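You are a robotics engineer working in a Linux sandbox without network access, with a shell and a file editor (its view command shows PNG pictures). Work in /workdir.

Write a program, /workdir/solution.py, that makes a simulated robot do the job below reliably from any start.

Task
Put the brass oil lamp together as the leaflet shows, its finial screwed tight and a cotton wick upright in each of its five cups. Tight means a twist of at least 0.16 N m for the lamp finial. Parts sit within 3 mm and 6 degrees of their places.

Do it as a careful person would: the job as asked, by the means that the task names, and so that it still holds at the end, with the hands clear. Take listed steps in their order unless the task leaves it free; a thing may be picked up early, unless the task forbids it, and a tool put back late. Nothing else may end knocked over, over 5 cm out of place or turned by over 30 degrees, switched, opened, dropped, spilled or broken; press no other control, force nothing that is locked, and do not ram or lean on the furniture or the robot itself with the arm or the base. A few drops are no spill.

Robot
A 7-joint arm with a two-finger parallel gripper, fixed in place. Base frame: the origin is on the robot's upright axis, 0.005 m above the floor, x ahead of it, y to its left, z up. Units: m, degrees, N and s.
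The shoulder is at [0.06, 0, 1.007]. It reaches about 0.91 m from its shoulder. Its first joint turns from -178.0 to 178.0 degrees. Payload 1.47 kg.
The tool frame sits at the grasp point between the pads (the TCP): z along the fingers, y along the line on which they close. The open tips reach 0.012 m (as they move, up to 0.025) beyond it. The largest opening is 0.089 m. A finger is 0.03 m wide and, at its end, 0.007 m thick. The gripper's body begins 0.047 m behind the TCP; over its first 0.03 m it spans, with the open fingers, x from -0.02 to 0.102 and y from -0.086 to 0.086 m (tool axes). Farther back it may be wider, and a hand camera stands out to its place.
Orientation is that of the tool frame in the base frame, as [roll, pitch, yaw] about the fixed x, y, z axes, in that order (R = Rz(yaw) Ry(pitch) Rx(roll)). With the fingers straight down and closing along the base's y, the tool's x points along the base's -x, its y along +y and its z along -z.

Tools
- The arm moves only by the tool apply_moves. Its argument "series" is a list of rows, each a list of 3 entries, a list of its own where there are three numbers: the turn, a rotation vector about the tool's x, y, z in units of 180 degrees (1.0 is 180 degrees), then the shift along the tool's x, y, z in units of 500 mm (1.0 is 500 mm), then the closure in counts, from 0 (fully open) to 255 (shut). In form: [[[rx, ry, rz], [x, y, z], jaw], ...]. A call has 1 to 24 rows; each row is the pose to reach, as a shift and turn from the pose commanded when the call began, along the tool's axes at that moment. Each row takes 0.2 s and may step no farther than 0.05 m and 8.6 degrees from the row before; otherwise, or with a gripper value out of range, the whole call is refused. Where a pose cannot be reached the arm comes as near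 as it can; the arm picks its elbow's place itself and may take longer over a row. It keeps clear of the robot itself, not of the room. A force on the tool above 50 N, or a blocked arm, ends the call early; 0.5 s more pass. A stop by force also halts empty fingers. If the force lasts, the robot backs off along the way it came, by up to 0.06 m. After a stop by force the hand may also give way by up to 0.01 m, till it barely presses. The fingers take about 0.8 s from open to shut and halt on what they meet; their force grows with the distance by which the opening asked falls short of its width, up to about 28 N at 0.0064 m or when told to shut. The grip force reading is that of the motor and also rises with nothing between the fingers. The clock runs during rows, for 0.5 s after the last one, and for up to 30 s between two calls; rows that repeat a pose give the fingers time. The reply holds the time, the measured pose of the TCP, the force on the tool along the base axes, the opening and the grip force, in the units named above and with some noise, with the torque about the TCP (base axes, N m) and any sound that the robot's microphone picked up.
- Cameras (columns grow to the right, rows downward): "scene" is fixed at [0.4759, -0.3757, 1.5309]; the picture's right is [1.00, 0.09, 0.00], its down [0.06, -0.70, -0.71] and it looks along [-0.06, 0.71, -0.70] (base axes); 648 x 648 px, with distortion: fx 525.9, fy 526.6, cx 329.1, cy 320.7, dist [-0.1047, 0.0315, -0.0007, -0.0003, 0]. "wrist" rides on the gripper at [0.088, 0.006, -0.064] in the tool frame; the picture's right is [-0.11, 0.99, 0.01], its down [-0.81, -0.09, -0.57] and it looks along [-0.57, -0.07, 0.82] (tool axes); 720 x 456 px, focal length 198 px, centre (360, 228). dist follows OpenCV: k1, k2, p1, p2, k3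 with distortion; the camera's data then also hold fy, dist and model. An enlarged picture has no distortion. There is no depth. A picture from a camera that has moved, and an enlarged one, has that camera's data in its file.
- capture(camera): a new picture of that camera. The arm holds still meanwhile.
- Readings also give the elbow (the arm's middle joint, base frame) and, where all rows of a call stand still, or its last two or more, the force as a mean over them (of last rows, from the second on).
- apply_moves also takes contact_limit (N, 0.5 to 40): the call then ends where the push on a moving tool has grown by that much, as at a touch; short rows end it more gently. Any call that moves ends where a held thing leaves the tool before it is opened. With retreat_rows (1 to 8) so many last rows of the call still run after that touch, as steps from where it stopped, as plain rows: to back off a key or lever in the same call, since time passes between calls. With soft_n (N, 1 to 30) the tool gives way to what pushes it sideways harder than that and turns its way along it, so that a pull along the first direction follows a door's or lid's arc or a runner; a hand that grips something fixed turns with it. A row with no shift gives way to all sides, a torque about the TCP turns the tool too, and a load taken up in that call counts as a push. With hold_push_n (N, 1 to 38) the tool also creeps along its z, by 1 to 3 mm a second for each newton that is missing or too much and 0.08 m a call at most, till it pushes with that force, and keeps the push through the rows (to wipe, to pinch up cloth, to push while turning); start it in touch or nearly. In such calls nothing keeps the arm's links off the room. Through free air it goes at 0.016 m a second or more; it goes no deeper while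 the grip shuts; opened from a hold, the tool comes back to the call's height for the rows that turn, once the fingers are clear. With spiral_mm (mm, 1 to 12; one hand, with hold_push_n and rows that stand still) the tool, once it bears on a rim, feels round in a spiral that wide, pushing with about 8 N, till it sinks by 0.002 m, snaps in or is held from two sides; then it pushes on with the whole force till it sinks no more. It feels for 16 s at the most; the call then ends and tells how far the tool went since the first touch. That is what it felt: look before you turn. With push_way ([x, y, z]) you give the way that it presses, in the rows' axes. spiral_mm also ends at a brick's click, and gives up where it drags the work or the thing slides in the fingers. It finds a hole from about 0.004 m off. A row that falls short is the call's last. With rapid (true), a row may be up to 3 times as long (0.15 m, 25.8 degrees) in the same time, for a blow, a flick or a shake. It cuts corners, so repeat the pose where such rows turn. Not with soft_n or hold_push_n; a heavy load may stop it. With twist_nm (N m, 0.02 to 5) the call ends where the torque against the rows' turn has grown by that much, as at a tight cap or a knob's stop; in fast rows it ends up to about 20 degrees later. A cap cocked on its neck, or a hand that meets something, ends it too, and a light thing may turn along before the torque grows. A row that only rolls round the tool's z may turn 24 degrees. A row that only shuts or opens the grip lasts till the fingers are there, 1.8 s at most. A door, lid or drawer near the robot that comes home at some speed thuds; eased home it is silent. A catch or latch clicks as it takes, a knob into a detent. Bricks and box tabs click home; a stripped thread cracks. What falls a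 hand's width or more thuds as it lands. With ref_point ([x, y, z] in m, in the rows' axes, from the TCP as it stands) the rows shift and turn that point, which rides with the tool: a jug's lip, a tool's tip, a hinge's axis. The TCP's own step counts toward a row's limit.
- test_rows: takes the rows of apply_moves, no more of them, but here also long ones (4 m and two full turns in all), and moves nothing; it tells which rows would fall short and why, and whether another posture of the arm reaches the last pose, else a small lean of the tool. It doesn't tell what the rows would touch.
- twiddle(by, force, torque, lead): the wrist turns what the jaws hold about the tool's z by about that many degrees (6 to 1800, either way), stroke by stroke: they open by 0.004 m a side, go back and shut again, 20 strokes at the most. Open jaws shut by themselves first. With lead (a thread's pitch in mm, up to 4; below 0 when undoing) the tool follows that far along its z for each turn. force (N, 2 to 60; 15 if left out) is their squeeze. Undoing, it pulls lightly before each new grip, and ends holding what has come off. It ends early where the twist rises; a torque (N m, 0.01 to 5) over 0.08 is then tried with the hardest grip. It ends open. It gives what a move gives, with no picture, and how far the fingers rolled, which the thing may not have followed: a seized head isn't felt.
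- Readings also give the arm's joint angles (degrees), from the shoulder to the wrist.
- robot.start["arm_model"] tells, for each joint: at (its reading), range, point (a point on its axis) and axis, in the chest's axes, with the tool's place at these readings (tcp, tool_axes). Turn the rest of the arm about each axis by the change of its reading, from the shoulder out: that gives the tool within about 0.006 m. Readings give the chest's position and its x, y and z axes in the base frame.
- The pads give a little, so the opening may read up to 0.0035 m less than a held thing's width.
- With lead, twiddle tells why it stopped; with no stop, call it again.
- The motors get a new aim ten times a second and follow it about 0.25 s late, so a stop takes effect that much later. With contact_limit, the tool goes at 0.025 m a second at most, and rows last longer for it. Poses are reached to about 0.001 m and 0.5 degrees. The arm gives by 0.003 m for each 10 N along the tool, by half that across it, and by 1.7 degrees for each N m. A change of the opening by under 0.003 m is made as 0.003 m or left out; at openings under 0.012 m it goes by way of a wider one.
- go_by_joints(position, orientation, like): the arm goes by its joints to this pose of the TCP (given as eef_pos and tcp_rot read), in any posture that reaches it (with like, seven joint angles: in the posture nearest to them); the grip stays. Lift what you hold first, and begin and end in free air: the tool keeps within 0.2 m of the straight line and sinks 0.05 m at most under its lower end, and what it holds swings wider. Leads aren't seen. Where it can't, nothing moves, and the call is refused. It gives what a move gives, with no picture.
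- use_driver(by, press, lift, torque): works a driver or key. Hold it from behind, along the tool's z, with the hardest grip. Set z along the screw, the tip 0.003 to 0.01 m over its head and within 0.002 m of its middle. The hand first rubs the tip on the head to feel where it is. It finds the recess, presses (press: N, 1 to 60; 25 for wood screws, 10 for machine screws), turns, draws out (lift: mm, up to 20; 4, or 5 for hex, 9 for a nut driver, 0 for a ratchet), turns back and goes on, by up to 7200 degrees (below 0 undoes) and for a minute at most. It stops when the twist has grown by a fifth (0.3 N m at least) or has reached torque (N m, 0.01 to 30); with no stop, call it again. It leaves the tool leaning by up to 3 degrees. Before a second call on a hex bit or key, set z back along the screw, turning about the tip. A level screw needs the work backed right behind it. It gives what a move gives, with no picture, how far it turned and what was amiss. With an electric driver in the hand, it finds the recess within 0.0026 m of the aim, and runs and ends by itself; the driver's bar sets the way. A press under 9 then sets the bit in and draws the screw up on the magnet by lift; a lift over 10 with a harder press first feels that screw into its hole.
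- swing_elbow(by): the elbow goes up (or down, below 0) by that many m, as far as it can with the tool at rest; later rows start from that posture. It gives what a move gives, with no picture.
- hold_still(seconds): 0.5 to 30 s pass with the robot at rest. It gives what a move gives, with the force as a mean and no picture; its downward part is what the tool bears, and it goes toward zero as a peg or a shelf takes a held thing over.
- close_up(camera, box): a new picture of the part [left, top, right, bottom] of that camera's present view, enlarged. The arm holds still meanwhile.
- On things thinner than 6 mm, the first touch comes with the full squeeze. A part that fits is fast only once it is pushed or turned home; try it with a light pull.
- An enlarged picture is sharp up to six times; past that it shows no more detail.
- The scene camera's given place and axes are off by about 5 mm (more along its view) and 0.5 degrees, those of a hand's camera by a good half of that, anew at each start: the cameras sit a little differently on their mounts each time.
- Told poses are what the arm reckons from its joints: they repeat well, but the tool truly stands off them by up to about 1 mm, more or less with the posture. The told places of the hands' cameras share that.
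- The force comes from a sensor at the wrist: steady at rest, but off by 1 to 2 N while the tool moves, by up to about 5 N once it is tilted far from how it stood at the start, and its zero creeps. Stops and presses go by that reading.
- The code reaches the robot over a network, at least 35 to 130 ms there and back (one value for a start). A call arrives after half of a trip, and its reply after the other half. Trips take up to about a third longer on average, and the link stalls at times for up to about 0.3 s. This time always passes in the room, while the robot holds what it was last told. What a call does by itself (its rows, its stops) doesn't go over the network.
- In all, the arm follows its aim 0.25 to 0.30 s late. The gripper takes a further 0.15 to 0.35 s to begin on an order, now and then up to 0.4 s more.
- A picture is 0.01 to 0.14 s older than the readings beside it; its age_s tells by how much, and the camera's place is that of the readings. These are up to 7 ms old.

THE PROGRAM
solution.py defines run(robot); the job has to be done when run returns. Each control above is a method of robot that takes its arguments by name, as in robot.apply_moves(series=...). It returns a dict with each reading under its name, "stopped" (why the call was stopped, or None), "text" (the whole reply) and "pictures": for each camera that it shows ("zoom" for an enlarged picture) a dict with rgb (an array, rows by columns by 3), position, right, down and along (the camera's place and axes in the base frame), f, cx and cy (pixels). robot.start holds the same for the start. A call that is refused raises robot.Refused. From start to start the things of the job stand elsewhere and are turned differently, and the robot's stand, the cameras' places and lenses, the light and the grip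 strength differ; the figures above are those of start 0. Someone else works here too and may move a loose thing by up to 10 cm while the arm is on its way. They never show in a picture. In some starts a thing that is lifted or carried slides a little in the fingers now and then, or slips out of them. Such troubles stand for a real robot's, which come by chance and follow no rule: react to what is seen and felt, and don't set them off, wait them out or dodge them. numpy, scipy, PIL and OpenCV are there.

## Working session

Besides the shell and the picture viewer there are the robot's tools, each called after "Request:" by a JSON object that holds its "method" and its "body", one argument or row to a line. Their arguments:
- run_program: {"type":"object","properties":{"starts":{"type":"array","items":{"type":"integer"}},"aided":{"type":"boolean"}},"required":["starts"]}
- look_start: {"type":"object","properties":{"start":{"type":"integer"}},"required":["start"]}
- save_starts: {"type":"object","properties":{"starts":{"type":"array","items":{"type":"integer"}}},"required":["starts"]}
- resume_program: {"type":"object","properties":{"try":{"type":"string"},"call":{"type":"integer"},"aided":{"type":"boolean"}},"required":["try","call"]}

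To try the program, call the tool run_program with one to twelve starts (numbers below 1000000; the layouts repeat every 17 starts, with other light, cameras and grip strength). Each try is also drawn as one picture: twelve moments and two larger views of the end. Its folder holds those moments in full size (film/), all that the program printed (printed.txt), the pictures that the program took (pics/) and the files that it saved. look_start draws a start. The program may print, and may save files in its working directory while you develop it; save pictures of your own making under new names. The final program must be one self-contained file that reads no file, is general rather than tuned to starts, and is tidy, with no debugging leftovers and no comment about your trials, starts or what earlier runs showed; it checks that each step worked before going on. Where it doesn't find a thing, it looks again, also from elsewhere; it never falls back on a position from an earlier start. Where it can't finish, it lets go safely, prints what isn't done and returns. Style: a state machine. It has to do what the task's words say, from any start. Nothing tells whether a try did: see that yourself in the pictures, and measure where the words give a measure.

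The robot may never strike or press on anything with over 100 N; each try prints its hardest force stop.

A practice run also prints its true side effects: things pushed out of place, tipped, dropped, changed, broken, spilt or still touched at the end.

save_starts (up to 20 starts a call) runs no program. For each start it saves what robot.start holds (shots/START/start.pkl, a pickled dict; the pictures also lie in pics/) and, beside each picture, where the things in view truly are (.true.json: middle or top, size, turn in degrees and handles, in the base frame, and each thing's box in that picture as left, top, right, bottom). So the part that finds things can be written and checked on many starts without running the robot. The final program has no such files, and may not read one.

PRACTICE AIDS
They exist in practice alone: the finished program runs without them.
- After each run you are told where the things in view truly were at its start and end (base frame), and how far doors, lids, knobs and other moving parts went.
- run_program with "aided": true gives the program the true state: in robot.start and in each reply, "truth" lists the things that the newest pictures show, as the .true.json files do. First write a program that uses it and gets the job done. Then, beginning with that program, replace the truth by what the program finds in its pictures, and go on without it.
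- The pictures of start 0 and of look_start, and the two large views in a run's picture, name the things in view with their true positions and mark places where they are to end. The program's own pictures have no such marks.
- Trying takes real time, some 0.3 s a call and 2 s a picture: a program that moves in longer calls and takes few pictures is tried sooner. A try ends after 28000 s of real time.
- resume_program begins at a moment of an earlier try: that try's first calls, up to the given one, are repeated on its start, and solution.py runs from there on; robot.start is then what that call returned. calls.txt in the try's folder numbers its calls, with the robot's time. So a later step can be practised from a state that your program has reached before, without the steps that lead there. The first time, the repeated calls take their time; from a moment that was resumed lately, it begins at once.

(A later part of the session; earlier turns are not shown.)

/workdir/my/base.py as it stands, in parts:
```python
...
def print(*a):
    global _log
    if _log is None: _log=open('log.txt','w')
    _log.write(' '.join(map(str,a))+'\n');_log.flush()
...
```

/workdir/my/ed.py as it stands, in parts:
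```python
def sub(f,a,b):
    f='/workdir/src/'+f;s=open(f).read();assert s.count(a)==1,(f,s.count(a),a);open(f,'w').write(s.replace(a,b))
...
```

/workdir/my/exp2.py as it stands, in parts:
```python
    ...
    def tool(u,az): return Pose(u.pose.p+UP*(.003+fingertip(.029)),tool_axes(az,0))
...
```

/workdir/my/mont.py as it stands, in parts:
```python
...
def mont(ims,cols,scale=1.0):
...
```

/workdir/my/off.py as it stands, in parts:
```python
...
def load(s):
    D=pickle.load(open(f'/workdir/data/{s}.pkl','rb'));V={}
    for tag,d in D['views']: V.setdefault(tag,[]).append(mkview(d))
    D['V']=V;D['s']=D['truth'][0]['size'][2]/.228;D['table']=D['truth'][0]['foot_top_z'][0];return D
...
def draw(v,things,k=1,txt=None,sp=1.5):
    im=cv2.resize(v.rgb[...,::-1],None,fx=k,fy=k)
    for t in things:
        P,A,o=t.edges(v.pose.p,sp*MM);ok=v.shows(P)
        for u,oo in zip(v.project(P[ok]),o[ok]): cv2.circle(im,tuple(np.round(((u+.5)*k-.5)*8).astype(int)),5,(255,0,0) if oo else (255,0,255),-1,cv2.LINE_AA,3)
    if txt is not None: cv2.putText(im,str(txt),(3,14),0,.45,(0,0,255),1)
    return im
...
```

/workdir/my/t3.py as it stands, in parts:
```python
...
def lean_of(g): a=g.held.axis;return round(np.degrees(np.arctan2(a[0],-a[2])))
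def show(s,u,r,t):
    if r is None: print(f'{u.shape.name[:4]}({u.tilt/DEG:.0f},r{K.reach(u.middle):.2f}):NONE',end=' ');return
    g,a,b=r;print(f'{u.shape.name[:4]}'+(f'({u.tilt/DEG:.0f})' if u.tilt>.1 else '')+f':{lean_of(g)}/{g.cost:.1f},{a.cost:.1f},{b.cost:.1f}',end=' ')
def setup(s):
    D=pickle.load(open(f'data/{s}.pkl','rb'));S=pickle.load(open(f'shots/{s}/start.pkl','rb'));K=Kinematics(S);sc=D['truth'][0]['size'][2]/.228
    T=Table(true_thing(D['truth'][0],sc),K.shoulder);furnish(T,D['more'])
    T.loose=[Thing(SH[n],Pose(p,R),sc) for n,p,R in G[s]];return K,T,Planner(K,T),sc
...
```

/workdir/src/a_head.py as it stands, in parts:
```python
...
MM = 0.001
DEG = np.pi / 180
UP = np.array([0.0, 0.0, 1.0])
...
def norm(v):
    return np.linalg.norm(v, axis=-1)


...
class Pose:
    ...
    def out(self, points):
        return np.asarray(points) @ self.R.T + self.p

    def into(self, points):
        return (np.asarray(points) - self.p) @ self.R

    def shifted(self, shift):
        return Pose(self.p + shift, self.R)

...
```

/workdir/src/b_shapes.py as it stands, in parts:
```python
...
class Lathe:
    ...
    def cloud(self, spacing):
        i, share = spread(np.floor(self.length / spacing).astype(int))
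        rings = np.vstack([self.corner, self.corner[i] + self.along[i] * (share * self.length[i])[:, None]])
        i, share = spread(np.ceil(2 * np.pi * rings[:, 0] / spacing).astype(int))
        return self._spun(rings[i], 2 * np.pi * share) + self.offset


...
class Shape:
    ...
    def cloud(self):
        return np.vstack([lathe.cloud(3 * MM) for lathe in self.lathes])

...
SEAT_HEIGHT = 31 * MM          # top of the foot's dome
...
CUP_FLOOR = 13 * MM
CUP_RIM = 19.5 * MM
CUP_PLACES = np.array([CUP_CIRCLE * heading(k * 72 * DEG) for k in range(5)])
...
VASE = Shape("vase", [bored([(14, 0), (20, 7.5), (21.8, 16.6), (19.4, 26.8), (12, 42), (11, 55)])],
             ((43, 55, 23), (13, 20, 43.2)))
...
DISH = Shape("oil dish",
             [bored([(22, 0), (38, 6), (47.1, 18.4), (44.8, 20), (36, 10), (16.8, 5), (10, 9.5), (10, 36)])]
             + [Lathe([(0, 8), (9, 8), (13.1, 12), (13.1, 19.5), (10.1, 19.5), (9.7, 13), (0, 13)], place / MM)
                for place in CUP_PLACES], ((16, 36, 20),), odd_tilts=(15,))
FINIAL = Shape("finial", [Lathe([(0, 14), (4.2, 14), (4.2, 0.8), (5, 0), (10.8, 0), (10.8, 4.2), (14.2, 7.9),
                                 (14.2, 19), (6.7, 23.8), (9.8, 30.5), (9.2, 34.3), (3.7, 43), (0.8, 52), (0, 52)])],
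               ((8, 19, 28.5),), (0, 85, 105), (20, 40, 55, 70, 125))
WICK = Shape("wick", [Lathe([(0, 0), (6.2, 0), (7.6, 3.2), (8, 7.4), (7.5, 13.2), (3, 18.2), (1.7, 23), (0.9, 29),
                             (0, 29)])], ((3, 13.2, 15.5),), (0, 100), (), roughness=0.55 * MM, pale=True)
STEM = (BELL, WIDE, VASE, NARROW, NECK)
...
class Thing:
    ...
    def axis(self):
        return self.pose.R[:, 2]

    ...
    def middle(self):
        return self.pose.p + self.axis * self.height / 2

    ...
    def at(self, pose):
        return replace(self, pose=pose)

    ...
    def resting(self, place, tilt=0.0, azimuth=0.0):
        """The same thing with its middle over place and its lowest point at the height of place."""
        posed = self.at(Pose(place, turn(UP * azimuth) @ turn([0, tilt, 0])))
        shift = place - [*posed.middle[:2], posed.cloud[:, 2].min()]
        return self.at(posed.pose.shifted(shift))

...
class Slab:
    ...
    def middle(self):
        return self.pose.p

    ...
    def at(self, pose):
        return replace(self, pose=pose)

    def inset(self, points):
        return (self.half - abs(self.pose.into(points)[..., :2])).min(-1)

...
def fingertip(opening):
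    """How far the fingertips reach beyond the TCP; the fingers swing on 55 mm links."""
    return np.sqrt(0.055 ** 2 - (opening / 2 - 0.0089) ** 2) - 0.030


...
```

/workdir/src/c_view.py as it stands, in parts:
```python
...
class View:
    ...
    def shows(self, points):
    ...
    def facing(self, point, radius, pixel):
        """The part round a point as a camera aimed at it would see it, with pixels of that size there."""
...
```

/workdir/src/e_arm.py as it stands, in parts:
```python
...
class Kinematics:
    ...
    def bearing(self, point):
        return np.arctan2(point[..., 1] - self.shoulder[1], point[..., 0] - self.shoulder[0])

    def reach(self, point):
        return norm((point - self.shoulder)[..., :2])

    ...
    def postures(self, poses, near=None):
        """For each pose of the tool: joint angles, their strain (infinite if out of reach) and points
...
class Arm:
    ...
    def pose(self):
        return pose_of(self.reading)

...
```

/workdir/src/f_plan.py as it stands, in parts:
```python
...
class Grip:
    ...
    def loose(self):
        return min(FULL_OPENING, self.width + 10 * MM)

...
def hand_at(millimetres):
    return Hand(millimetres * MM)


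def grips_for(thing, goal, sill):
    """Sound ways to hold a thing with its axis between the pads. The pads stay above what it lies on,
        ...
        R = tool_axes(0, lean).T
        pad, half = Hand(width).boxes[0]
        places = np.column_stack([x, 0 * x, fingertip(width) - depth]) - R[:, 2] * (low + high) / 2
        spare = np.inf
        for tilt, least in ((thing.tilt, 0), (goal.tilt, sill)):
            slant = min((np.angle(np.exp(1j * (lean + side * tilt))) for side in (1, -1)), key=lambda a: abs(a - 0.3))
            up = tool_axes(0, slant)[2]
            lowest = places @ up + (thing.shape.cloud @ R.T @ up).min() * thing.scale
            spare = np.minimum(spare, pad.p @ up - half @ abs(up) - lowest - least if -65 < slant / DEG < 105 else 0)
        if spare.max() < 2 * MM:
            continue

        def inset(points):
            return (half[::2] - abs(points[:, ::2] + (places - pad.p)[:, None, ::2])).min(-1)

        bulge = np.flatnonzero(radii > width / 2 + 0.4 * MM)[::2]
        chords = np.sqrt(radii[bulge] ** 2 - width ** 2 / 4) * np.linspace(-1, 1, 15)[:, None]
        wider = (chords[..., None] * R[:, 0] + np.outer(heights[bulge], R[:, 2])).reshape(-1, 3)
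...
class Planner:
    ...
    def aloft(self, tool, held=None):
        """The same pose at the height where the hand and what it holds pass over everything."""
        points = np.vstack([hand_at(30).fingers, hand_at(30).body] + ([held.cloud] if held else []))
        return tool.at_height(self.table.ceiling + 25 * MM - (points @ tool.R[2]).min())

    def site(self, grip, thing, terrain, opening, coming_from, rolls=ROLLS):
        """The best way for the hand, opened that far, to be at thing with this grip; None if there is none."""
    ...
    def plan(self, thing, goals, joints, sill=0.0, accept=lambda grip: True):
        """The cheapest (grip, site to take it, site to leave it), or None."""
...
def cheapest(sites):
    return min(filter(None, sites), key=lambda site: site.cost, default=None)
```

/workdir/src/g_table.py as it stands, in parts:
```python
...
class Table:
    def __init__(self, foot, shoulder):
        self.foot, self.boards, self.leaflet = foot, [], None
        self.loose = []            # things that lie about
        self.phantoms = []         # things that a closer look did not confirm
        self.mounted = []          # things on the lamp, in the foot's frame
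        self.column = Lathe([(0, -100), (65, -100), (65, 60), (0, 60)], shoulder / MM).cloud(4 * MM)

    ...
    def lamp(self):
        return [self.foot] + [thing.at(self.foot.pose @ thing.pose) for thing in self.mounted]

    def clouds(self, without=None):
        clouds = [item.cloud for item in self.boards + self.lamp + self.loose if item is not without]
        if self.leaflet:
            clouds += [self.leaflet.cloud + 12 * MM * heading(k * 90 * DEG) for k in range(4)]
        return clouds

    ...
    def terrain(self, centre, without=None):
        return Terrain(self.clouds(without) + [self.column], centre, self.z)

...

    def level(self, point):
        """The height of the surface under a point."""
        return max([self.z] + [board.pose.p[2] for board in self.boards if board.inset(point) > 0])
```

```bash
cd /workdir && for f in exp0 exp1 exp2 exp3 exp4 trace aid off t3 t8 ed; do echo "#### $f"; cat my/$f.py; done; cat my/par.sh
```

```text
#### exp0
import pickle,time
LOG=open('log.txt','w');NP=[0]
np.set_printoptions(precision=2,suppress=True,linewidth=170)
def log(*a): print(*a,file=LOG,flush=True)
def draw(v,things,tag):
    im=np.ascontiguousarray(v.rgb[...,::-1])
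    for t in things:
        P,A,o=t.edges(v.pose.p,1.5*MM);ok=v.shows(P)
        for u in v.project(P[ok]): cv2.circle(im,tuple(np.round(u*8).astype(int)),5,(255,0,0),-1,cv2.LINE_AA,3)
    NP[0]+=1;pickle.dump(dict(png=cv2.imencode('.png',v.rgb)[1],pose=(v.pose.p,v.pose.R),focal=v.focal,centre=v.centre,tool=(v.tool.p,v.tool.R),opening=v.opening,things=[(t.shape.name,t.pose.p,t.pose.R,t.scale) for t in things]),open(f'd{NP[0]:03d}.pkl','wb'));cv2.putText(im,tag,(3,14),0,.5,(0,0,255),1);cv2.imwrite(f'd{NP[0]:03d}.jpg',im)
def lean_of(a): return round(np.degrees(np.arctan2(a[0],-a[2])),1)
class W:
    def __init__(s,robot):
        s.arm=arm=resumed_arm(robot);s.K=arm.model;s.held=None
        tr=pickle.load(open('/workdir/data/%d.pkl'%LAY,'rb'))['truth'] if robot.start['time']>.1 else robot.start['truth'];sc=tr[0]['size'][2]/.228;s.sc=sc
        s.T=Table(true_thing(tr[0],sc),s.K.shoulder);s.P=Planner(s.K,s.T);s.more={}
        s.tr=tr
    def note(s):
        for t in s.arm.reading.get('truth',[]):
            if 'board' in t['name'] or 'leaf' in t['name']: s.more[t['name']]=t
    def rise(s):
        a=s.P.aloft(s.arm.aim,s.held)
        if a.p[2]>s.arm.aim.p[2]+.002: s.arm.move(a)
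    def travel(s,tool,joints=None):
        s.rise();arm=s.arm
        if joints is None: joints=s.K.postures([tool])[0][0]
        r=s.held and s.P.route(arm.aim,arm.joints,tool,joints,s.held)
        if r: arm.move(*r[1:])
        else:
            for q in s.P.stopovers(arm.joints,joints,s.held): log('via',np.degrees(q).round());arm.swing_to(s.K.forward(q)[0],q)
            arm.swing_to(tool,joints)
        log('  t',arm.reading['time'],np.degrees(joints).round(),arm.reading['joint angles'])
    def calibrate(s):
        arm=s.arm;f=s.T.foot;F=f.pose.p;b=s.K.bearing(F);rad=heading(b);tan=heading(b+np.pi/2);S=[]
        ring=np.array([F+.09*heading(a) for a in np.arange(8)*np.pi/4])
        for eye,az in ((F+UP*.46-rad*.06,b),(F+UP*.38+tan*.2,b+np.pi/2),(F+UP*.42+tan*.16,b-np.pi/2),(F+UP*.38-tan*.2,b-np.pi/2)):
            s.travel(arm.viewpoint(eye,F+UP*.1,az));arm.rest()
            V=[arm.photograph(ring,.02),arm.photograph(f.top-UP*.015,.03)];arm.rest();s.note()
            u=fit(fit(f,V,6*MM,tilt=.001),V,1.5*MM,tilt=.01);S+=[(u,v) for v in V];log('cal',u.support)
        s.T.foot,arm.mount_error=fit_mount(S);log('foot',(s.T.foot.pose.p-F)*1000,s.T.foot.scale/s.sc)
        arm.wide_view();arm.rest();s.note()
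        furnish(s.T,s.more);log(list(s.more))
        for t in s.tr:
            if shape_of(t['name']) in (None,FOOT): continue
            u=true_thing(t,s.sc)
            if t['tilt']>3:
                V=[];bb=s.K.bearing(u.middle)
                for side in(1,-1):
                    eye=s.K.shoulder*[1,1,0]+np.clip(s.K.reach(u.middle),.42,.6)*heading(bb)+side*.12*heading(bb+np.pi/2)+UP*(F[2]+.42)
                    s.travel(arm.viewpoint(eye,u.middle));arm.rest();V.append(arm.photograph(u.middle,.05).facing(u.middle,u.extent+.02,.4*MM))
                u=max((fit(fit(true_thing(t,s.sc,a*DEG),V,5*MM),V) for a in range(0,360,30)),key=lambda u:u.support);log(t['name'],u.support,u.tilt/DEG)
            s.T.loose.append(u)
    def truth(s,shape,near):
        c=[t for t in s.arm.reading.get('truth',[]) if shape_of(t['name']) is shape]
        if not c: return None
        t=min(c,key=lambda t:norm(np.array(t['centre'])-near));return (true_thing(t,s.sc).middle-near)*1000,t['tilt']
    def pick(s,u,grip,site):
        arm=s.arm;thing=site.thing
        log('PICK',u.shape.name,'lean',lean_of(grip.held.axis),grip.held.pose.p*1000,grip.cost,site.cost)
        s.travel(s.P.aloft(site.tool),site.joints);arm.jaw=round(255*(1-grip.wide/FULL_OPENING));V=[]
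        side=site.tool.R[:,1]
        for off in (UP*.09,UP*.03):
            arm.move(site.tool.shifted(off));arm.rest();V.append(arm.photograph(thing.middle,thing.extent+.012))
        seen=fit(thing,V,size=.01,tilt=(1 if thing.tilt<.05 or thing.tilt>3.1 else 10)*DEG);draw(V[0],[seen],'pre');draw(V[1],[seen],'pre')
        log(' seen',seen.support,(seen.middle-thing.middle)*1000,seen.scale/thing.scale,seen.tilt/DEG,s.truth(u.shape,seen.middle))
        tool=site.tool.shifted(seen.middle-thing.middle)
        f0=arm.rest()
        ok=arm.feel(tool.shifted(UP*.004),5) and arm.feel(tool,5,.008);log(' down',ok,arm.reading['contact_force'],(arm.pose.p-tool.p)*1000)
        arm.set_opening(0);log(' shut',arm.opening,grip.width,arm.reading['grip_force'],arm.reading['contact_force'])
        s.held=seen.at(arm.pose.inverse()@seen.pose);s.T.loose.remove(u)
        arm.move(arm.aim.shifted(UP*.05),speed=.08);log(' weight',arm.rest()-f0,arm.opening)
        s.look_held(arm.photograph(arm.pose.out(s.held.middle),s.held.extent+.012))
    def look_held(s,v,more=()):
        h=s.held;w=fit(h.at(v.tool@h.pose),[v],tilt=10*DEG,shift=5*MM);draw(v,[w,*more],'held');s.held=w.at(v.tool.inverse()@w.pose)
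        log(' held',round(w.support,2),(s.held.middle-h.middle)*1000,'y',round(s.held.middle[1]*1000,1),'lean',lean_of(s.held.axis),round(s.held.axis[1]/DEG,1),s.truth(h.shape,w.middle))
    def find_tip(s,site):
        arm=s.arm;foot=s.T.foot;V=[]
        top=site.tool.shifted(UP*(foot.top[2]+.025-site.thing.pose.p[2]));top=top.at_height(max(top.p[2],s.P.aloft(top,s.held).p[2]))
        side=top.R[:,1];back=np.cross(UP,side)*(.06 if s.held.shape is DISH else 0)
        back=back*np.sign(-back@top.R[:,0]+1e-9)
        s.travel(top.shifted(side*.04+back),site.joints)
        for k in (1,-1):
            if k<0: arm.move(top.shifted(-side*.04+back))
            arm.rest();V.append(arm.photograph([foot.top-UP*.02,*arm.pose.out(s.held.cloud[::40])],.015))
        f=fit(foot,V,tilt=.001,hidden_by=[]);log(' tip',f.support,(f.top-foot.top)*1000)
        for v in V: s.look_held(v,[f])
        return f,top
    def upright(s,tool,bottom):
        w=tool@s.held.pose;ax=w.R[:,2];ax=unit(ax-tool.R[:,1]*(ax@tool.R[:,1]))
        return tool.turned(swing(ax,UP),w.p).shifted(bottom-w.p)
    def thread(s,grip,site):
        arm=s.arm;f,top=s.find_tip(site);at=s.upright(top,f.top);drop=f.top[2]-(site.thing.pose.p[2]+f.pose.p[2]-s.T.foot.pose.p[2])
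        arm.move(at.shifted(UP*.025));arm.move(at.shifted(UP*.005));f0=arm.rest()
        for d,sp in ((.008,.008),(drop-.005,.025),(drop+.0015,.008)):
            ok=arm.feel(at.shifted(-UP*d),5,sp);log(' feel',ok,round(d*1000,1),round((at.p[2]-arm.pose.p[2])*1000,1),arm.rest()-f0,arm.reading['moment'],s.truth(FOOT,s.T.foot.middle))
            if not ok: break
        draw(arm.wide_view(),[],'down')
        arm.set_opening(grip.loose);h=s.held;s.held=None;s.T.mounted.append(site.thing.at(s.T.foot.pose.inverse()@site.thing.pose))
        s.rise();log(' done',arm.reading['time'],s.truth(h.shape,site.thing.middle),s.truth(FOOT,s.T.foot.middle))
    def restore(s,path):
        d=pickle.load(open(path,'rb'));SH={x.name:x for x in STEM+(DISH,FINIAL,WICK,FOOT)};un=lambda t:Thing(SH[t[0]],Pose(t[1],t[2]),t[3])
        s.arm.mount_error=Pose(*d['err']);s.T.foot=un(d['foot']);s.T.loose=[un(t) for t in d['loose']];s.T.mounted=[un(t) for t in d['mounted']];s.more=d['more'];furnish(s.T,s.more)
    def store(w):
        pk=lambda t:(t.shape.name,t.pose.p,t.pose.R,t.scale);T=w.T
        pickle.dump(dict(err=(w.arm.mount_error.p,w.arm.mount_error.R),foot=pk(T.foot),loose=[pk(t) for t in T.loose],mounted=[pk(t) for t in T.mounted],more=w.more),open('state.pkl','wb'))
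    def tru(s,name):
        s.arm.wide_view();s.arm.rest();return [t for t in s.arm.reading['truth'] if name in t['name']]
#### exp1
def run(robot):
    w=W(robot);w.calibrate();T=w.T;h=SEAT_HEIGHT*w.sc
    for sh in STEM+(DISH,):
        u=[x for x in T.loose if x.shape is sh][0];goal=u.at(T.foot.pose.shifted(UP*h))
        g,a,b=w.P.plan(u,[goal],w.arm.joints);w.pick(u,g,a);w.thread(g,b);h+=u.height
    pk=lambda t:(t.shape.name,t.pose.p,t.pose.R,t.scale)
    pickle.dump(dict(err=(w.arm.mount_error.p,w.arm.mount_error.R),foot=pk(T.foot),loose=[pk(t) for t in T.loose],mounted=[pk(t) for t in T.mounted],more=w.more),open('state.pkl','wb'))
#### exp2
LAY=1
def run(robot):
    w=W(robot);arm=w.arm;K=w.K;w.restore('/workdir/runs/015_start1/state.pkl');T=w.T
    u=[x for x in T.loose if x.shape is FINIAL][0];goal=u.at(Pose(T.lamp[-1].top))
    for k in range(3):
        g,a,b=w.P.plan(u,[goal],arm.joints,-.02)
        try: w.pick(u,g,a);break
        except Setback as e:
            log(e);w.held=None;arm.set_opening(.08);arm.rest();V=[arm.photograph(u.middle,.05)]
            u=max((fit(fit(u.resting(np.r_[u.middle[:2],.748],t*DEG,np.arctan2(u.axis[1],u.axis[0])+d*DEG),V,6*MM,shift=.005),V) for t in(90,108) for d in(-30,-15,0,15,30)),key=lambda u:u.support);log('again',u.support,u.tilt/DEG);T.loose.append(u)
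    w.travel(w.P.aloft(b.tool,w.held),b.joints);f=T.foot;at=w.upright(b.tool,f.top+[0,.0007,0])
    arm.move(at.shifted(UP*.004));f0=arm.rest()
    ok=arm.feel(arm.aim.at_height(at.p[2]-.012),4,.005);F=arm.rest()-f0;log(ok,(at.p[2]-arm.pose.p[2])*1000,F,arm.reading['moment'])
    arm.set_opening(g.loose);w.held=None
    u=Thing(FINIAL,Pose(T.foot.top-UP*.0035),T.scale);b=K.bearing(u.middle);V=[];T.mounted.append(u.at(T.foot.pose.inverse()@u.pose))
    def tool(u,az): return Pose(u.pose.p+UP*(.003+fingertip(.029)),tool_axes(az,0))
    arm.jaw=110
    w.travel(w.P.aloft(tool(u,b+1.5)))
    for az in (b+1.5,b):
        arm.move(tool(u,az).shifted(UP*.04));arm.rest();V.append(arm.photograph(u.middle,.04))
    v=fit(u,V,tilt=2*DEG);log(v.support,(v.pose.p-u.pose.p)*1000,v.tilt/DEG,[(fit(u,[x],tilt=DEG).pose.p-u.pose.p)*1000 for x in V]);draw(V[1],[v],'fin')
    log(arm.feel(tool(v,b),5));f0=arm.rest()
    for k in range(5):
        r=arm.call('twiddle',by=1800,force=15,torque=.25,lead=1.25);arm.aim=arm.pose;log(r['text']);log(w.tru('finial'),w.tru('dish'),w.tru('foot'))
        draw(arm.photograph(u.middle,.04),[],'tw')
        if 'tight' in r['text'] or r['stopped']: break
#### exp3
LAY=1
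def run(robot):
    w=W(robot);arm=w.arm;K=w.K;w.restore('/workdir/runs/018_start1/state.pkl');T=w.T
    u=Thing(FINIAL,Pose(T.foot.top-UP*.0035),T.scale);b=K.bearing(u.middle);V=[]
    def tool(u,az): return Pose(u.pose.p+UP*(.003+fingertip(.029)),tool_axes(az,0))
    arm.jaw=110;T.mounted.append(u.at(T.foot.pose.inverse()@u.pose));arm.call('hold_still',seconds=10);log(w.tru('finial'))
    w.travel(w.P.aloft(tool(u,b+1.5)).shifted(UP*.03))
    for az in (b+1.5,b):
        arm.move(tool(u,az).shifted(UP*.03));arm.rest();V.append(arm.photograph(u.middle,.04))
    v=fit(u,V,tilt=2*DEG);log(v.support,(v.pose.p-u.pose.p)*1000,v.tilt/DEG,[(fit(u,[x],tilt=DEG).pose.p-u.pose.p)*1000 for x in V]);draw(V[1],[v],'fin')
    log(arm.feel(tool(v,b),5));f0=arm.rest()
    for k in range(5):
        r=arm.call('twiddle',by=1800,force=15,torque=.25,lead=1.25);arm.aim=arm.pose;log(r['text'],{k:x for k,x in r.items() if k not in('text','truth','pictures')}.keys(),r['stopped']);log(w.tru('finial'),w.tru('dish'),w.tru('foot'))
        draw(arm.photograph(u.middle,.04),[],'tw')
        if 'tight' in r['text'] or r['stopped']: break
#### exp4
def run(robot):
    arm=Arm(robot);T=Table(Thing(FOOT,Pose(UP*ROUGH_TABLE_HEIGHT),1.),arm.model.shoulder);m=Mover(arm,T);sc=Scout(m,T)
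    sc.measure_foot();tr=robot.start['truth'][0];log('FOOT',(T.foot.middle-tr['centre'])*1000,T.scale/(tr['size'][2]/.228))
    log([s.name for s in sc.read_leaflet()]);sc.find_boards();TRACE('boards',T.boards)
    sc.survey([b.middle for b in T.boards],.3);TRACE('loose',T.loose);log('MISSING',[s.name for s in sc.missing()]);store(T,arm)
def name_spots(*a): pass
#### trace
import pickle,time
LOG=open('log.txt','w');NP=[0];T0=time.time()
np.set_printoptions(precision=2,suppress=True,linewidth=200)
def log(*a): print(*[round(float(x),3) if isinstance(x,(float,np.floating)) else x for x in a],file=LOG,flush=True)
def pk(t):
    if isinstance(t,Thing): return ('T',t.shape.name,t.pose.p,t.pose.R,t.scale,t.support)
    if isinstance(t,Slab): return ('S',t.pose.p,t.pose.R,t.half,t.ruling,t.pale,t.support)
    if isinstance(t,View): return dict(png=cv2.imencode('.png',t.rgb)[1],pose=(t.pose.p,t.pose.R),focal=t.focal,centre=t.centre,tool=(t.tool.p,t.tool.R),opening=t.opening,valid=None if t.valid is None else cv2.imencode('.png',t.valid)[1])
    if isinstance(t,list): return [pk(x) for x in t]
    return t
def desc(t):
    if isinstance(t,Thing): return f'{t.shape.name}@{(t.middle*1000).round(1)} tilt {t.tilt/DEG:.1f} s {t.scale:.3f} sup {t.support:.2f}'
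    if isinstance(t,Slab): return f'slab@{(t.middle*1000).round(1)} {(t.half*1000).round(1)} sup {t.support:.2f}'
    if isinstance(t,list): return ' | '.join(str(desc(x)) for x in t)
    return t
def TRACE(tag,what=None,views=()):
    if not isinstance(tag,str): return
    if tag=='icons': what=np.diag(what)*1000
    if views:
        NP[0]+=1;pickle.dump(dict(tag=tag,what=pk(what),views=pk(list(views))),open(f'd{NP[0]:03d}_{tag}.pkl','wb'))
    log(f'[{time.time()-T0:.0f}s]',NP[0] if views else '',tag,desc(what))
def store(T,arm,name='state.pkl'):
    pickle.dump(dict(err=(arm.mount_error.p,arm.mount_error.R),foot=pk(T.foot),loose=pk(T.loose),mounted=pk(T.mounted),boards=pk(T.boards),leaflet=pk(T.leaflet),truth=arm.robot.start.get('truth')),open(name,'wb'))
#### aid
def shape_of(n):
    for k,s in (('foot',FOOT),('bell',BELL),('wide',WIDE),('vase',VASE),('narrow',NARROW),('neck',NECK),('dish',DISH),('finial',FINIAL),('cotton',WICK)):
        if k in n: return s
def true_thing(t,s,az=None):
    sh=shape_of(t['name']);R=turn(UP*t['yaw']*DEG)@turn([0,-t['tilt']*DEG,0])
    if az is not None: R=turn(UP*az)@turn([0,t['tilt']*DEG,0])
    if sh is DISH:
        R=R@turn(UP*90*DEG);return Thing(sh,Pose(np.array(t['centre'])-R[:,2]*sh.height*s/2-R[:,0]*.0054*s,R),s)
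    if sh is FOOT: R=np.eye(3)
    return Thing(sh,Pose(np.array(t['centre'])-R[:,2]*sh.height*s/2,R),s)
def furnish(T,more):
    for k,t in more.items():
        R=turn(UP*t['yaw']*DEG)
        if 'board' in k: T.boards.append(Slab(Pose(np.r_[t['centre'][:2],t['foot_top_z'][1]],R),np.array(t['size'][:2])/2))
        if 'leaflet' in k: T.leaflet=Slab(Pose(np.array(t['centre'])-R[:,1]*.02,R@turn([60*DEG,0,0])),np.array([.2,.145]))
def resumed_arm(robot):
    import pickle
    if 'wrist' in robot.start.get('pictures',{}) and 'arm_model' in robot.start and robot.start['time']<.1: return Arm(robot)
    S=pickle.load(open('/workdir/shots/0/start.pkl','rb'))
    r=robot.hold_still(seconds=.5)
    robot.start={**S,**r,'pictures':robot.capture(camera='wrist')['pictures'],'arm_model':S['arm_model']}
    arm=Arm(robot);arm.model=Kinematics(S)
    arm.jaw=255 if r['grip_force']>15 else round(255*(1-r['opening']/FULL_OPENING))
    return arm
#### off
import sys,os,glob,pickle,time
sys.path.insert(0,'/workdir/my')
from mont import mont
for _f in sorted(glob.glob('/workdir/src/*.py')): exec(compile(open(_f).read(),_f,'exec'))
np.set_printoptions(precision=2,suppress=True,linewidth=170)
def mkview(d): return View(cv2.imdecode(d['png'],1),Pose(*d['pose']),d['focal'],d['centre'],tool=Pose(*d['tool']),opening=d['opening'])
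def load(s):
    D=pickle.load(open(f'/workdir/data/{s}.pkl','rb'));V={}
    for tag,d in D['views']: V.setdefault(tag,[]).append(mkview(d))
    D['V']=V;D['s']=D['truth'][0]['size'][2]/.228;D['table']=D['truth'][0]['foot_top_z'][0];return D
def shape_of(n):
    for k,s in (('foot',FOOT),('bell',BELL),('wide',WIDE),('vase',VASE),('narrow',NARROW),('neck',NECK),('dish',DISH),('finial',FINIAL),('cotton',WICK)):
        if k in n: return s
def true_thing(t,s):
    sh=shape_of(t['name']);R=turn(UP*t['yaw']*DEG)@turn([0,-t['tilt']*DEG,0])
    if sh is DISH:
        R=R@turn(UP*90*DEG);return Thing(sh,Pose(np.array(t['centre'])-R[:,2]*sh.height*s/2-R[:,0]*.0054*s,R),s)
    return Thing(sh,Pose(np.array(t['centre'])-R[:,2]*sh.height*s/2,R),s)
def draw(v,things,k=1,txt=None,sp=1.5):
    im=cv2.resize(v.rgb[...,::-1],None,fx=k,fy=k)
    for t in things:
        P,A,o=t.edges(v.pose.p,sp*MM);ok=v.shows(P)
        for u,oo in zip(v.project(P[ok]),o[ok]): cv2.circle(im,tuple(np.round(((u+.5)*k-.5)*8).astype(int)),5,(255,0,0) if oo else (255,0,255),-1,cv2.LINE_AA,3)
    if txt is not None: cv2.putText(im,str(txt),(3,14),0,.45,(0,0,255),1)
    return im
SH={x.name:x for x in STEM+(DISH,FINIAL,WICK,FOOT)}
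def un(t):
    if isinstance(t,list): return [un(x) for x in t]
    if isinstance(t,dict): return replace(mkview(t),valid=None if t.get('valid') is None else cv2.imdecode(t['valid'],0))
    if isinstance(t,tuple) and isinstance(t[0],str) and t[0]=='T': return Thing(SH[t[1]],Pose(t[2],t[3]),t[4],t[5])
    if isinstance(t,tuple) and isinstance(t[0],str) and t[0]=='S': return Slab(Pose(t[1],t[2]),*t[3:])
    return t
def traces(run,tag='*'):
    o=[]
    for f in sorted(glob.glob(f'/workdir/runs/{run}/d*{tag}*.pkl')):
        d=pickle.load(open(f,'rb'));o.append((un(d['what']),un(d['views'])))
    return o
def table_of(run,name='state.pkl'):
    d=pickle.load(open(f'/workdir/runs/{run}/{name}','rb'));T=Table(un(d['foot']),np.array([.06,0,1.007]));T.loose,T.mounted,T.boards,T.leaflet=[un(d[k]) for k in('loose','mounted','boards','leaflet')];T.d=d;return T
def TRACE(*a): pass
#### t3
exec(open('my/off.py').read());exec(open('my/aid.py').read())
G=pickle.load(open('data/gt.pkl','rb'))
def lean_of(g): a=g.held.axis;return round(np.degrees(np.arctan2(a[0],-a[2])))
def show(s,u,r,t):
    if r is None: print(f'{u.shape.name[:4]}({u.tilt/DEG:.0f},r{K.reach(u.middle):.2f}):NONE',end=' ');return
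    g,a,b=r;print(f'{u.shape.name[:4]}'+(f'({u.tilt/DEG:.0f})' if u.tilt>.1 else '')+f':{lean_of(g)}/{g.cost:.1f},{a.cost:.1f},{b.cost:.1f}',end=' ')
def setup(s):
    D=pickle.load(open(f'data/{s}.pkl','rb'));S=pickle.load(open(f'shots/{s}/start.pkl','rb'));K=Kinematics(S);sc=D['truth'][0]['size'][2]/.228
    T=Table(true_thing(D['truth'][0],sc),K.shoulder);furnish(T,D['more'])
    T.loose=[Thing(SH[n],Pose(p,R),sc) for n,p,R in G[s]];return K,T,Planner(K,T),sc
for s in map(int,sys.argv[1:]):
    K,T,P,sc=setup(s);h=SEAT_HEIGHT*sc;print(s,end=' ')
    for sh in STEM+(DISH,FINIAL):
        u=[x for x in T.loose if x.shape is sh][0];goal=u.at(T.foot.pose.shifted(UP*h))
        t=time.time();show(s,u,P.plan(u,[goal],np.zeros(7),-.02 if sh is FINIAL else 0),t)
        T.loose.remove(u);T.mounted.append(u.at(Pose(UP*h)));h+=u.height
    dish=T.lamp[-2]
    for u in T.loose:
        r=P.plan(u,[u.at(dish.pose.shifted((c+UP*CUP_FLOOR)*sc+UP*.002)) for c in CUP_PLACES],np.zeros(7),(CUP_RIM-CUP_FLOOR)*sc-.0025)
        if r is None or u.tilt>.1: show(s,u,r,t)
    print(flush=True)
#### t8
exec(open('my/off.py').read())
G=pickle.load(open('data/gt.pkl','rb'));TR=[]
def TRACE(*a): TR.append(a)
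for r in sys.argv[1:]:
    r=os.path.basename(r);s=int(r.split('start')[1])%17;T=table_of(r);T.loose=[];T.mounted=[];t=time.time();TR.clear()
    GT=[Thing(SH[n],Pose(p,R),T.scale) for n,p,R in G[s]]
    sp=[x for (c,rad),V in traces(r,'pano')[:2] for x in find_spots(T,V,c,rad)];name_spots(T,sp,PARTS)
    cl=[max([x.clarity for x in sp if norm((x.place-g.middle)[:2])<g.extent+.005],default=0) for g in GT]
    fl=[x.clarity for x in sp if not x.explained_by(GT+T.lamp+[T.leaflet])]
    print(r,'t',round(time.time()-t,1),len(sp),len(TR),'clar',np.sort(cl)[:2],np.sort(fl)[-3:],'sup',np.array([u.support for u in T.loose]),'rej',np.sort([u.support for p,u,a in TR if not any(norm(u.middle-g.middle)<.008 for g in GT)])[-3:])
    for g in GT:
        c=[u for u in T.loose if u.shape is g.shape and norm(u.middle-g.middle)<.005]
        if not c: print('   MISS',g.shape.name,round(g.tilt/DEG),[(u.shape.name,round(u.support,2),round(u.tilt/DEG)) for p,u,a in TR if norm(p.place-g.middle)<.04]);continue
        a=angle_between(c[0].axis,g.axis)/DEG
        if min(a,180-a if g.shape.reversible else 999)>8: print('   TILT',g.shape.name,round(g.tilt/DEG),round(c[0].tilt/DEG),round(a),round(c[0].support,2))
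    for u in T.loose:
        if not any(u.shape is g.shape and norm(u.middle-g.middle)<.005 for g in GT): print('   FALSE',u.shape.name,u.support,u.middle*1000,u.tilt/DEG)
    sys.stdout.flush()
#### ed
def sub(f,a,b):
    f='/workdir/src/'+f;s=open(f).read();assert s.count(a)==1,(f,s.count(a),a);open(f,'w').write(s.replace(a,b))
def between(f,a,b,new):
    f='/workdir/src/'+f;s=open(f).read();i=s.index(a);j=s.index(b,i+1) if b else len(s);open(f,'w').write(s[:i]+new+s[j:])
#!/bin/bash
export OMP_NUM_THREADS=1 OPENBLAS_NUM_THREADS=1
f=$1;shift;a=("$@");n=${#a[@]};h=$(((n+1)/2))
python3 $f ${a[@]:0:$h} > /tmp/o1 2>&1 &
python3 $f ${a[@]:$h} > /tmp/o2 2>&1
wait;cat /tmp/o1 /tmp/o2
```

View /workdir/start0/pics/000_scene.png

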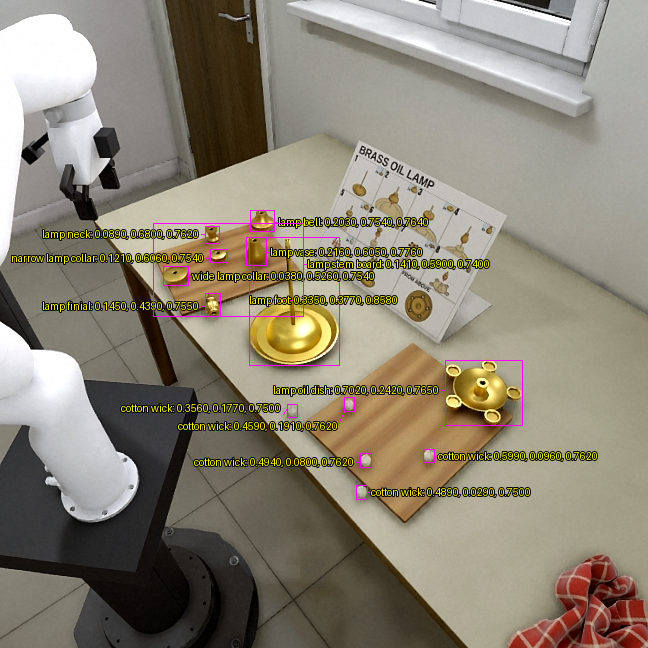

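```bash
cd /workdir && cat > my/t9.py <<'E'
import sys;A=sys.argv[1:];sys.argv=sys.argv[:1]
exec(open('my/t3.py').read())
for s in map(int,A):
    K,T,P,sc=setup(s);h=SEAT_HEIGHT*sc
    def why(u,goals,sill):
        print(s,u.shape.name,'tilt',round(u.tilt/DEG),'reach',K.reach(u.middle).round(2),'axis az rel',round((np.angle(complex(*u.axis[:2])*np.exp(-1j*K.bearing(u.middle))))/DEG),'low',((u.cloud[:,2].min()-T.z)*1000).round(1),'board inset',[(b.inset(u.middle)*1000).round() for b in T.boards],'near',sorted((round(1000*(norm((x.middle-u.middle)[:2])-x.radius)),x.shape.name) for x in T.loose+T.lamp[:1] if x is not u)[:2],'leaf',(T.leaflet.pose.into(u.middle)*1000).round())
        here=T.terrain(u.middle,u);th=[(g,T.terrain(g.middle,u)) for g in goals];o=[]
        for g in grips_for(u,goals[0],sill):
            a=P.site(g,u,here,g.wide,np.zeros(7));b=cheapest(P.site(g,x,t,g.loose,np.zeros(7)) for x,t in th)
            o.append(f'{lean_of(g)}:{g.cost:.1f}/{a and round(a.cost,1)}/{b and round(b.cost,1)}'.replace('None','-'))
        print('   ',*o)
    for sh in STEM+(DISH,FINIAL):
        u=[x for x in T.loose if x.shape is sh][0];goal=u.at(T.foot.pose.shifted(UP*h));sill=-.02 if sh is FINIAL else 0
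        if u.tilt>.5 and not P.plan(u,[goal],np.zeros(7),sill): why(u,[goal],sill)
        T.loose.remove(u);T.mounted.append(u.at(Pose(UP*h)));h+=u.height
    dish=T.lamp[-2]
    for u in T.loose:
        if u.tilt>.5: why(u,[u.at(dish.pose.shifted((c+UP*CUP_FLOOR)*sc+UP*.003)) for c in CUP_PLACES],(CUP_RIM-CUP_FLOOR)*sc-.0035)
E
my/par.sh my/t9.py 2 3 4 5 7 11 13 14
```

```text
2 wick tilt 100 reach 0.27 axis az rel 100 low -0.3 board inset [np.float64(-293.0), np.float64(-25.0)] near [(53, 'wick'), (121, 'wick')] leaf [ 141. -317.  306.]
   
3 vase tilt 107 reach 0.73 axis az rel -34 low -2.1 board inset [np.float64(-79.0), np.float64(-418.0)] near [(132, 'narrow collar'), (228, 'foot')] leaf [-228. -114.  -38.]
    -40:2.2/-/1.4 -40:2.0/-/1.4 -30:1.9/-/1.6 -30:1.7/-/1.6 -20:1.7/-/2.1 -20:1.5/-/3.5 -10:2.0/-/- 100:2.6/-/2.8 100:2.1/-/2.8 -60:2.0/-/1.1 -50:2.1/-/1.1 -40:2.0/-/1.2 -30:1.8/-/- -30:3.0/-/- -20:1.8/-/- -20:1.7/-/- -10:1.6/-/- -10:1.7/-/- 50:2.1/-/2.7 60:2.0/-/1.7 70:2.5/-/1.4 70:2.0/-/1.4 70:2.6/-/1.5 80:2.1/-/2.8 80:2.1/-/2.8 80:1.9/-/2.8 90:2.0/-/2.7 90:2.1/-/2.7 90:1.9/-/2.9 100:2.1/-/- 100:2.3/-/2.6 100:2.1/-/-
4 wick tilt 90 reach 0.21 axis az rel -160 low -1.8 board inset [np.float64(-17.0), np.float64(-282.0)] near [(70, 'wick'), (151, 'foot')] leaf [ 101. -351.  366.]
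    0:1.8/-/0.7 90:2.4/-/2.3
5 finial tilt 108 reach 0.71 axis az rel 29 low 1.0 board inset [np.float64(-34.0), np.float64(-272.0)] near [(175, 'foot'), (423, 'wick')] leaf [-158. -144.   28.]
    -60:1.3/-/1.6 -60:1.3/-/1.6 -50:1.3/-/1.5 -50:1.2/-/1.6 -40:1.1/-/1.5 -40:1.2/-/1.5 -30:1.1/-/1.5 -30:1.1/-/1.5 -20:1.0/-/1.4 -10:1.1/-/1.4 -10:1.3/-/1.4 50:1.2/-/1.9 50:1.3/-/1.9 60:1.3/-/2.1 60:1.3/-/2.1 70:1.4/-/1.9 70:1.3/-/1.9 80:1.4/-/1.8 80:1.3/-/1.9 90:1.4/-/- 90:1.4/-/- 90:1.8/-/2.4 100:1.4/-/- 100:1.6/-/3.4 100:1.4/-/-
7 wick tilt 96 reach 0.42 axis az rel -123 low 1.4 board inset [np.float64(-531.0), np.float64(-17.0)] near [(98, 'wick'), (172, 'wick')] leaf [ 409. -313.  311.]
   
11 finial tilt 90 reach 0.3 axis az rel 178 low 13.1 board inset [np.float64(47.0), np.float64(-339.0)] near [(180, 'foot'), (396, 'wick')] leaf [-120. -291.  308.]
    -60:1.5/-/1.5 -60:1.4/-/1.6 -50:1.5/-/1.5 -50:1.4/-/1.5 -40:1.5/-/1.2 -40:1.3/-/1.5 -30:1.4/-/1.2 -30:1.3/-/1.2 -20:1.4/-/1.4 -20:1.2/-/1.0 -10:1.2/-/1.0 -10:1.3/-/1.1 0:1.2/-/1.4 0:1.1/-/1.5 10:1.4/-/1.5 10:1.3/-/1.5 10:1.6/-/1.5 30:1.3/-/1.4 30:1.4/-/1.4 40:1.3/-/1.8 40:1.5/-/1.6 50:1.5/-/2.1 50:1.4/-/2.0 60:1.5/-/2.2 60:1.4/-/2.2 70:1.4/-/2.3 70:1.9/-/1.8 70:1.5/-/2.3 80:1.5/-/2.5 80:1.5/-/2.0 80:1.4/-/2.3 90:1.4/-/- 90:1.4/-/3.0 90:1.4/-/4.3 100:1.6/-/- 100:1.5/-/- 100:1.6/-/-
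13 finial tilt 90 reach 0.79 axis az rel 63 low 14.2 board inset [np.float64(12.0), np.float64(-562.0)] near [(268, 'foot'), (555, 'wick')] leaf [-336. -212.  174.]
    -60:1.3/-/1.7 -60:1.4/-/1.5 -50:1.4/-/1.5 -50:1.3/-/1.5 -40:1.2/-/1.3 -40:1.3/-/1.3 -30:1.2/-/1.3 -30:1.3/-/1.3 -20:1.1/-/1.2 -20:1.2/-/1.1 -10:1.1/-/1.5 -10:1.1/-/1.5 0:1.0/-/1.4 0:1.2/-/1.0 10:1.3/-/1.4 10:1.2/-/1.4 30:1.2/-/1.2 30:1.3/-/1.1 40:1.3/-/1.3 40:1.2/-/1.3 50:1.4/-/1.7 50:1.3/-/1.7 60:1.3/-/1.8 60:1.4/-/1.8 70:1.7/-/0.9 70:1.4/-/1.4 70:1.3/-/1.4 80:1.4/-/1.5 80:1.5/-/1.0 80:1.3/-/1.5 90:1.4/-/1.1 90:1.3/-/1.6 90:1.3/-/1.6 100:1.5/-/2.7 100:1.4/-/- 100:1.5/-/-
14 finial tilt 108 reach 0.67 axis az rel -72 low 0.2 board inset [np.float64(-33.0), np.float64(-521.0)] near [(339, 'foot'), (488, 'wick')] leaf [-257. -198.  109.]
    -60:1.3/-/1.6 -60:1.2/-/1.7 -50:1.2/-/1.5 -50:1.2/-/1.5 -40:1.1/-/1.5 -40:1.2/-/1.5 -30:1.1/-/1.4 -30:1.1/-/1.4 -20:1.0/-/1.4 -10:1.1/-/1.4 -10:1.1/-/1.4 50:1.2/-/2.2 50:1.2/-/2.3 60:1.2/-/2.5 60:1.3/-/2.4 70:1.4/-/2.3 70:1.3/-/2.3 80:1.4/-/3.4 80:1.3/-/3.4 90:1.4/-/- 90:1.4/-/- 90:1.8/-/3.0 100:1.4/-/- 100:1.6/-/3.9 100:1.4/-/-
```

```bash
cd /workdir && cat > /tmp/e.py <<'E'
exec(open('/workdir/my/ed.py').read())
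sub('f_plan.py','''            spare = np.minimum(spare, pad.p @ up - half @ abs(up) - lowest - least if -65 < slant / DEG < 105 else 0)
''','''            pad_end = min((fingertip(width) - back) * up[2] for back in (0, 18 * MM)) - half[0] * abs(up[0])
            spare = np.minimum(spare, pad_end - lowest - least if -65 < slant / DEG < 105 else 0)
''')
sub('g_table.py','12 * MM * heading','6 * MM * heading')
sub('g_table.py','''    def level(self, point):''','''    def free_places(self, thing):
        """On each board, the place for a thing that is most open and easy to reach."""
        others = [other for other in self.loose + [self.foot] if other is not thing]
        for board in self.boards:
            places = board.cloud[board.inset(board.cloud) > thing.extent + 15 * MM]
            room = np.min([norm((places - other.middle)[:, :2]) - other.radius for other in others], 0)
            yield places[(np.minimum(room, 0.13) - 0.3 * abs(norm((places - self.shoulder)[:, :2]) - 0.5)).argmax()]

    def level(self, point):''')
sub('g_table.py','self.foot, self.boards, self.leaflet = foot, [], None','self.foot, self.boards, self.leaflet, self.shoulder = foot, [], None, shoulder')
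E
python3 /tmp/e.py; cat > my/t9.py <<'E'
import sys;A=sys.argv[1:];sys.argv=sys.argv[:1]
exec(open('my/t3.py').read())
def rel(u): return round((np.angle(complex(*u.axis[:2])*np.exp(-1j*K.bearing(u.middle))))/DEG)
for s in map(int,A):
    K,T,P,sc=setup(s);h=SEAT_HEIGHT*sc
    def why(u,goals,sill,two=True):
        print(s,u.shape.name,'tilt',round(u.tilt/DEG),'reach',K.reach(u.middle).round(2),'axis az rel',rel(u),end=' ');t=time.time()
        r=P.plan(u,goals,np.zeros(7),sill);show(s,u,r,t)
        if not r and two:
            mids=[u.resting(p,u.tilt,K.bearing(p)+a*DEG) for p in T.free_places(u) for a in (-100,100)]
            r=P.plan(u,mids,np.zeros(7));show(s,u,r,t)
            if r:
                m=r[2].thing;T.loose.remove(u);print(rel(m),end=' ');show(s,m,P.plan(m,goals,np.zeros(7),sill),t);T.loose.append(u)
        print(round(time.time()-t,1))
    for sh in STEM+(DISH,FINIAL):
        u=[x for x in T.loose if x.shape is sh][0];goal=u.at(T.foot.pose.shifted(UP*h));sill=-.02 if sh is FINIAL else 0
        if u.tilt>.5: why(u,[goal],sill)
        T.loose.remove(u);T.mounted.append(u.at(Pose(UP*h)));h+=u.height
    dish=T.lamp[-2]
    for u in list(T.loose):
      for d in (.002,.005):
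        if u.tilt>.5: why(u,[u.at(dish.pose.shifted((c+UP*CUP_FLOOR)*sc+UP*d)) for c in CUP_PLACES],(CUP_RIM-CUP_FLOOR)*sc-d-.0005)
E
my/par.sh my/t9.py 2 3 4 5 7 11 13 14
```

```text
2 finial tilt 92 reach 0.53 axis az rel 176 fini(92):-30/1.3,1.0,1.3 0.2
2 wick tilt 100 reach 0.27 axis az rel 100 wick(100,r0.27):NONE wick(100):-120/2.3,3.3,0.3 100 wick(100,r0.50):NONE 0.6
2 wick tilt 100 reach 0.27 axis az rel 100 wick(100,r0.27):NONE wick(100):-120/2.3,3.3,0.3 100 wick(100):100/2.6,0.9,2.1 0.6
3 vase tilt 107 reach 0.73 axis az rel -34 vase(107,r0.73):NONE vase(107,r0.73):NONE 1.2
3 finial tilt 90 reach 0.48 axis az rel 61 fini(90):80/1.6,0.5,1.7 0.4
4 finial tilt 90 reach 0.37 axis az rel 169 fini(90):70/1.9,2.7,2.0 0.3
4 wick tilt 90 reach 0.21 axis az rel -160 wick(90,r0.21):NONE wick(90,r0.21):NONE 0.4
4 wick tilt 90 reach 0.21 axis az rel -160 wick(90,r0.21):NONE wick(90,r0.21):NONE 0.4
5 narrow collar tilt 48 reach 0.56 axis az rel 136 narr(48):-50/2.1,0.5,1.0 0.4
5 finial tilt 108 reach 0.71 axis az rel 29 fini(108,r0.71):NONE fini(108):120/1.5,2.7,0.7 100 fini(108):70/1.3,0.6,2.1 0.7
7 finial tilt 90 reach 0.51 axis az rel -108 fini(90):50/1.3,0.6,1.8 0.5
7 wick tilt 96 reach 0.42 axis az rel -123 wick(96,r0.42):NONE wick(96,r0.42):NONE 0.4
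7 wick tilt 96 reach 0.42 axis az rel -123 wick(96):100/2.5,2.3,2.0 0.2
11 finial tilt 90 reach 0.3 axis az rel 178 fini(90,r0.30):NONE fini(90):-110/1.6,0.5,0.4 100 fini(90):-60/1.4,1.1,1.5 1.0
13 finial tilt 90 reach 0.79 axis az rel 63 fini(90,r0.79):NONE fini(90):140/2.0,1.5,1.9 -100 fini(90):80/1.5,0.7,1.2 1.0
14 finial tilt 108 reach 0.67 axis az rel -72 fini(108,r0.67):NONE fini(108):-140/1.9,1.9,0.4 -100 fini(108):70/1.3,0.6,2.5 0.7
```

```bash
cd /workdir && python3 -c "
import pickle;S=pickle.load(open('shots/0/start.pkl','rb'));print(S['arm_model'])"; ls runs | tr '\n' ' '; cat > my/t10.py <<'E'
import sys;A=sys.argv[1:];sys.argv=sys.argv[:1]
exec(open('my/t3.py').read())
ims=[]
for s,sh in ((3,VASE),(4,WICK),(2,WICK),(7,WICK)):
    K,T,P,sc=setup(s);u=[x for x in T.loose if x.shape is sh and x.tilt>.5][0];D=load(s)
    V=[v for k in D['V'] for v in D['V'][k] if v.shows(u.middle[None])[0]];V.sort(key=lambda v:norm(v.pose.p-u.middle)/v.focal[0])
    ims+=[draw(v.facing(u.middle,.1,.55*MM),[u]) for v in V[:2]]
    here=T.terrain(u.middle,u);print(s,u.middle,K.bearing(u.middle)/DEG)
    for g in grips_for(u,u,0):
        tools=np.array([g.tool(u,r) for r in P.ROLLS]);shut,hand=hand_at(round(g.width/MM)),hand_at(round(g.wide/MM));o=[]
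        for points, gap, least in ((shut.fingers, MM, 3 * MM), (hand.body, 5 * MM, 6 * MM), (hand.fingers, MM, 3 * MM)):
            if len(tools): tools=tools[here.room(np.array([tool.out(points) for tool in tools]), gap)>=least]
            o.append(len(tools))
        if len(tools):
            j,st,l=K.postures(tools);o+=[np.degrees(j[st.argmin()]).round(),st.min().round(1)]
            j,st,l=K.postures([P.aloft(t,g.held) for t in tools],j);o+=[np.degrees(j[st.argmin()]).round(),st.min().round(1)]
        if s in(3,4) and o[0]: print(lean_of(g),*o)
cv2.imwrite('/tmp/a.jpg',mont(ims,4) if 0 else np.vstack([np.hstack(ims[:4]),np.hstack(ims[4:])]))
E
python3 my/t10.py
```

```text
{'at': [96.4, -23.23, 0.18, 123.39, 0.09, 79.9, -83.42], 'range': [[-175.0, 175.0], [-116.0, 118.0], [-175.0, 175.0], [-3.0, 181.0], [-175.0, 175.0], [-95.0, 178.0], [-175.0, 175.0]], 'point': [[0.06, 0.0, 0.0], [0.06, 0.0, 0.0], [0.0729, -0.1149, 0.2692], [0.0673, -0.0669, 0.29], [0.0272, 0.2816, 0.3058], [0.0272, 0.2816, 0.3058], [0.0185, 0.357, 0.2088]], 'axis': [[0.0, 0.0, 1.0], [-0.9938, -0.1116, 0.0], [0.044, -0.392, 0.9189], [-0.9934, -0.1144, -0.0012], [-0.1124, 0.9779, -0.1764], [-0.9935, -0.1141, 0.0003], [-0.0002, -0.0011, -1.0]], 'slides': [False, False, False, False, False, False, False], 'tcp': [0.0185, 0.3568, 0.059], 'tool_axes': [[-1.0, 0.0004, 0.0002], [0.0004, 1.0, -0.0011], [-0.0002, -0.0011, -1.0]]}
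002_start0 003_start0 004_start0 005_start3 006_start0 006_start1 006_start10 006_start11 006_start2 006_start3 006_start4 006_start5 006_start6 006_start7 006_start8 006_start9 007_start12 007_start13 007_start14 007_start15 007_start16 007_start17 008_start1 009_start1 010_start1 011_start1 012_start1 013_start1 014_start1 015_start1 016_start1 017_start1 018_start1 019_start1 020_start1 021_start1 022_start1 023_start0 023_start1 023_start2 023_start3 023_start4 023_start5 024_start23 024_start25 025_start20 025_start22 025_start23 025_start24 025_start25 025_start26 025_start31 025_start32 025_start36 3 [0.33 0.68 0.76] 68.0551246620211
4 [ 0.25 -0.09  0.74] -25.978734401623694
2 [ 0.3  -0.11  0.75] -23.86393132051247
7 [ 0.32 -0.32  0.75] -50.751400873767466
```

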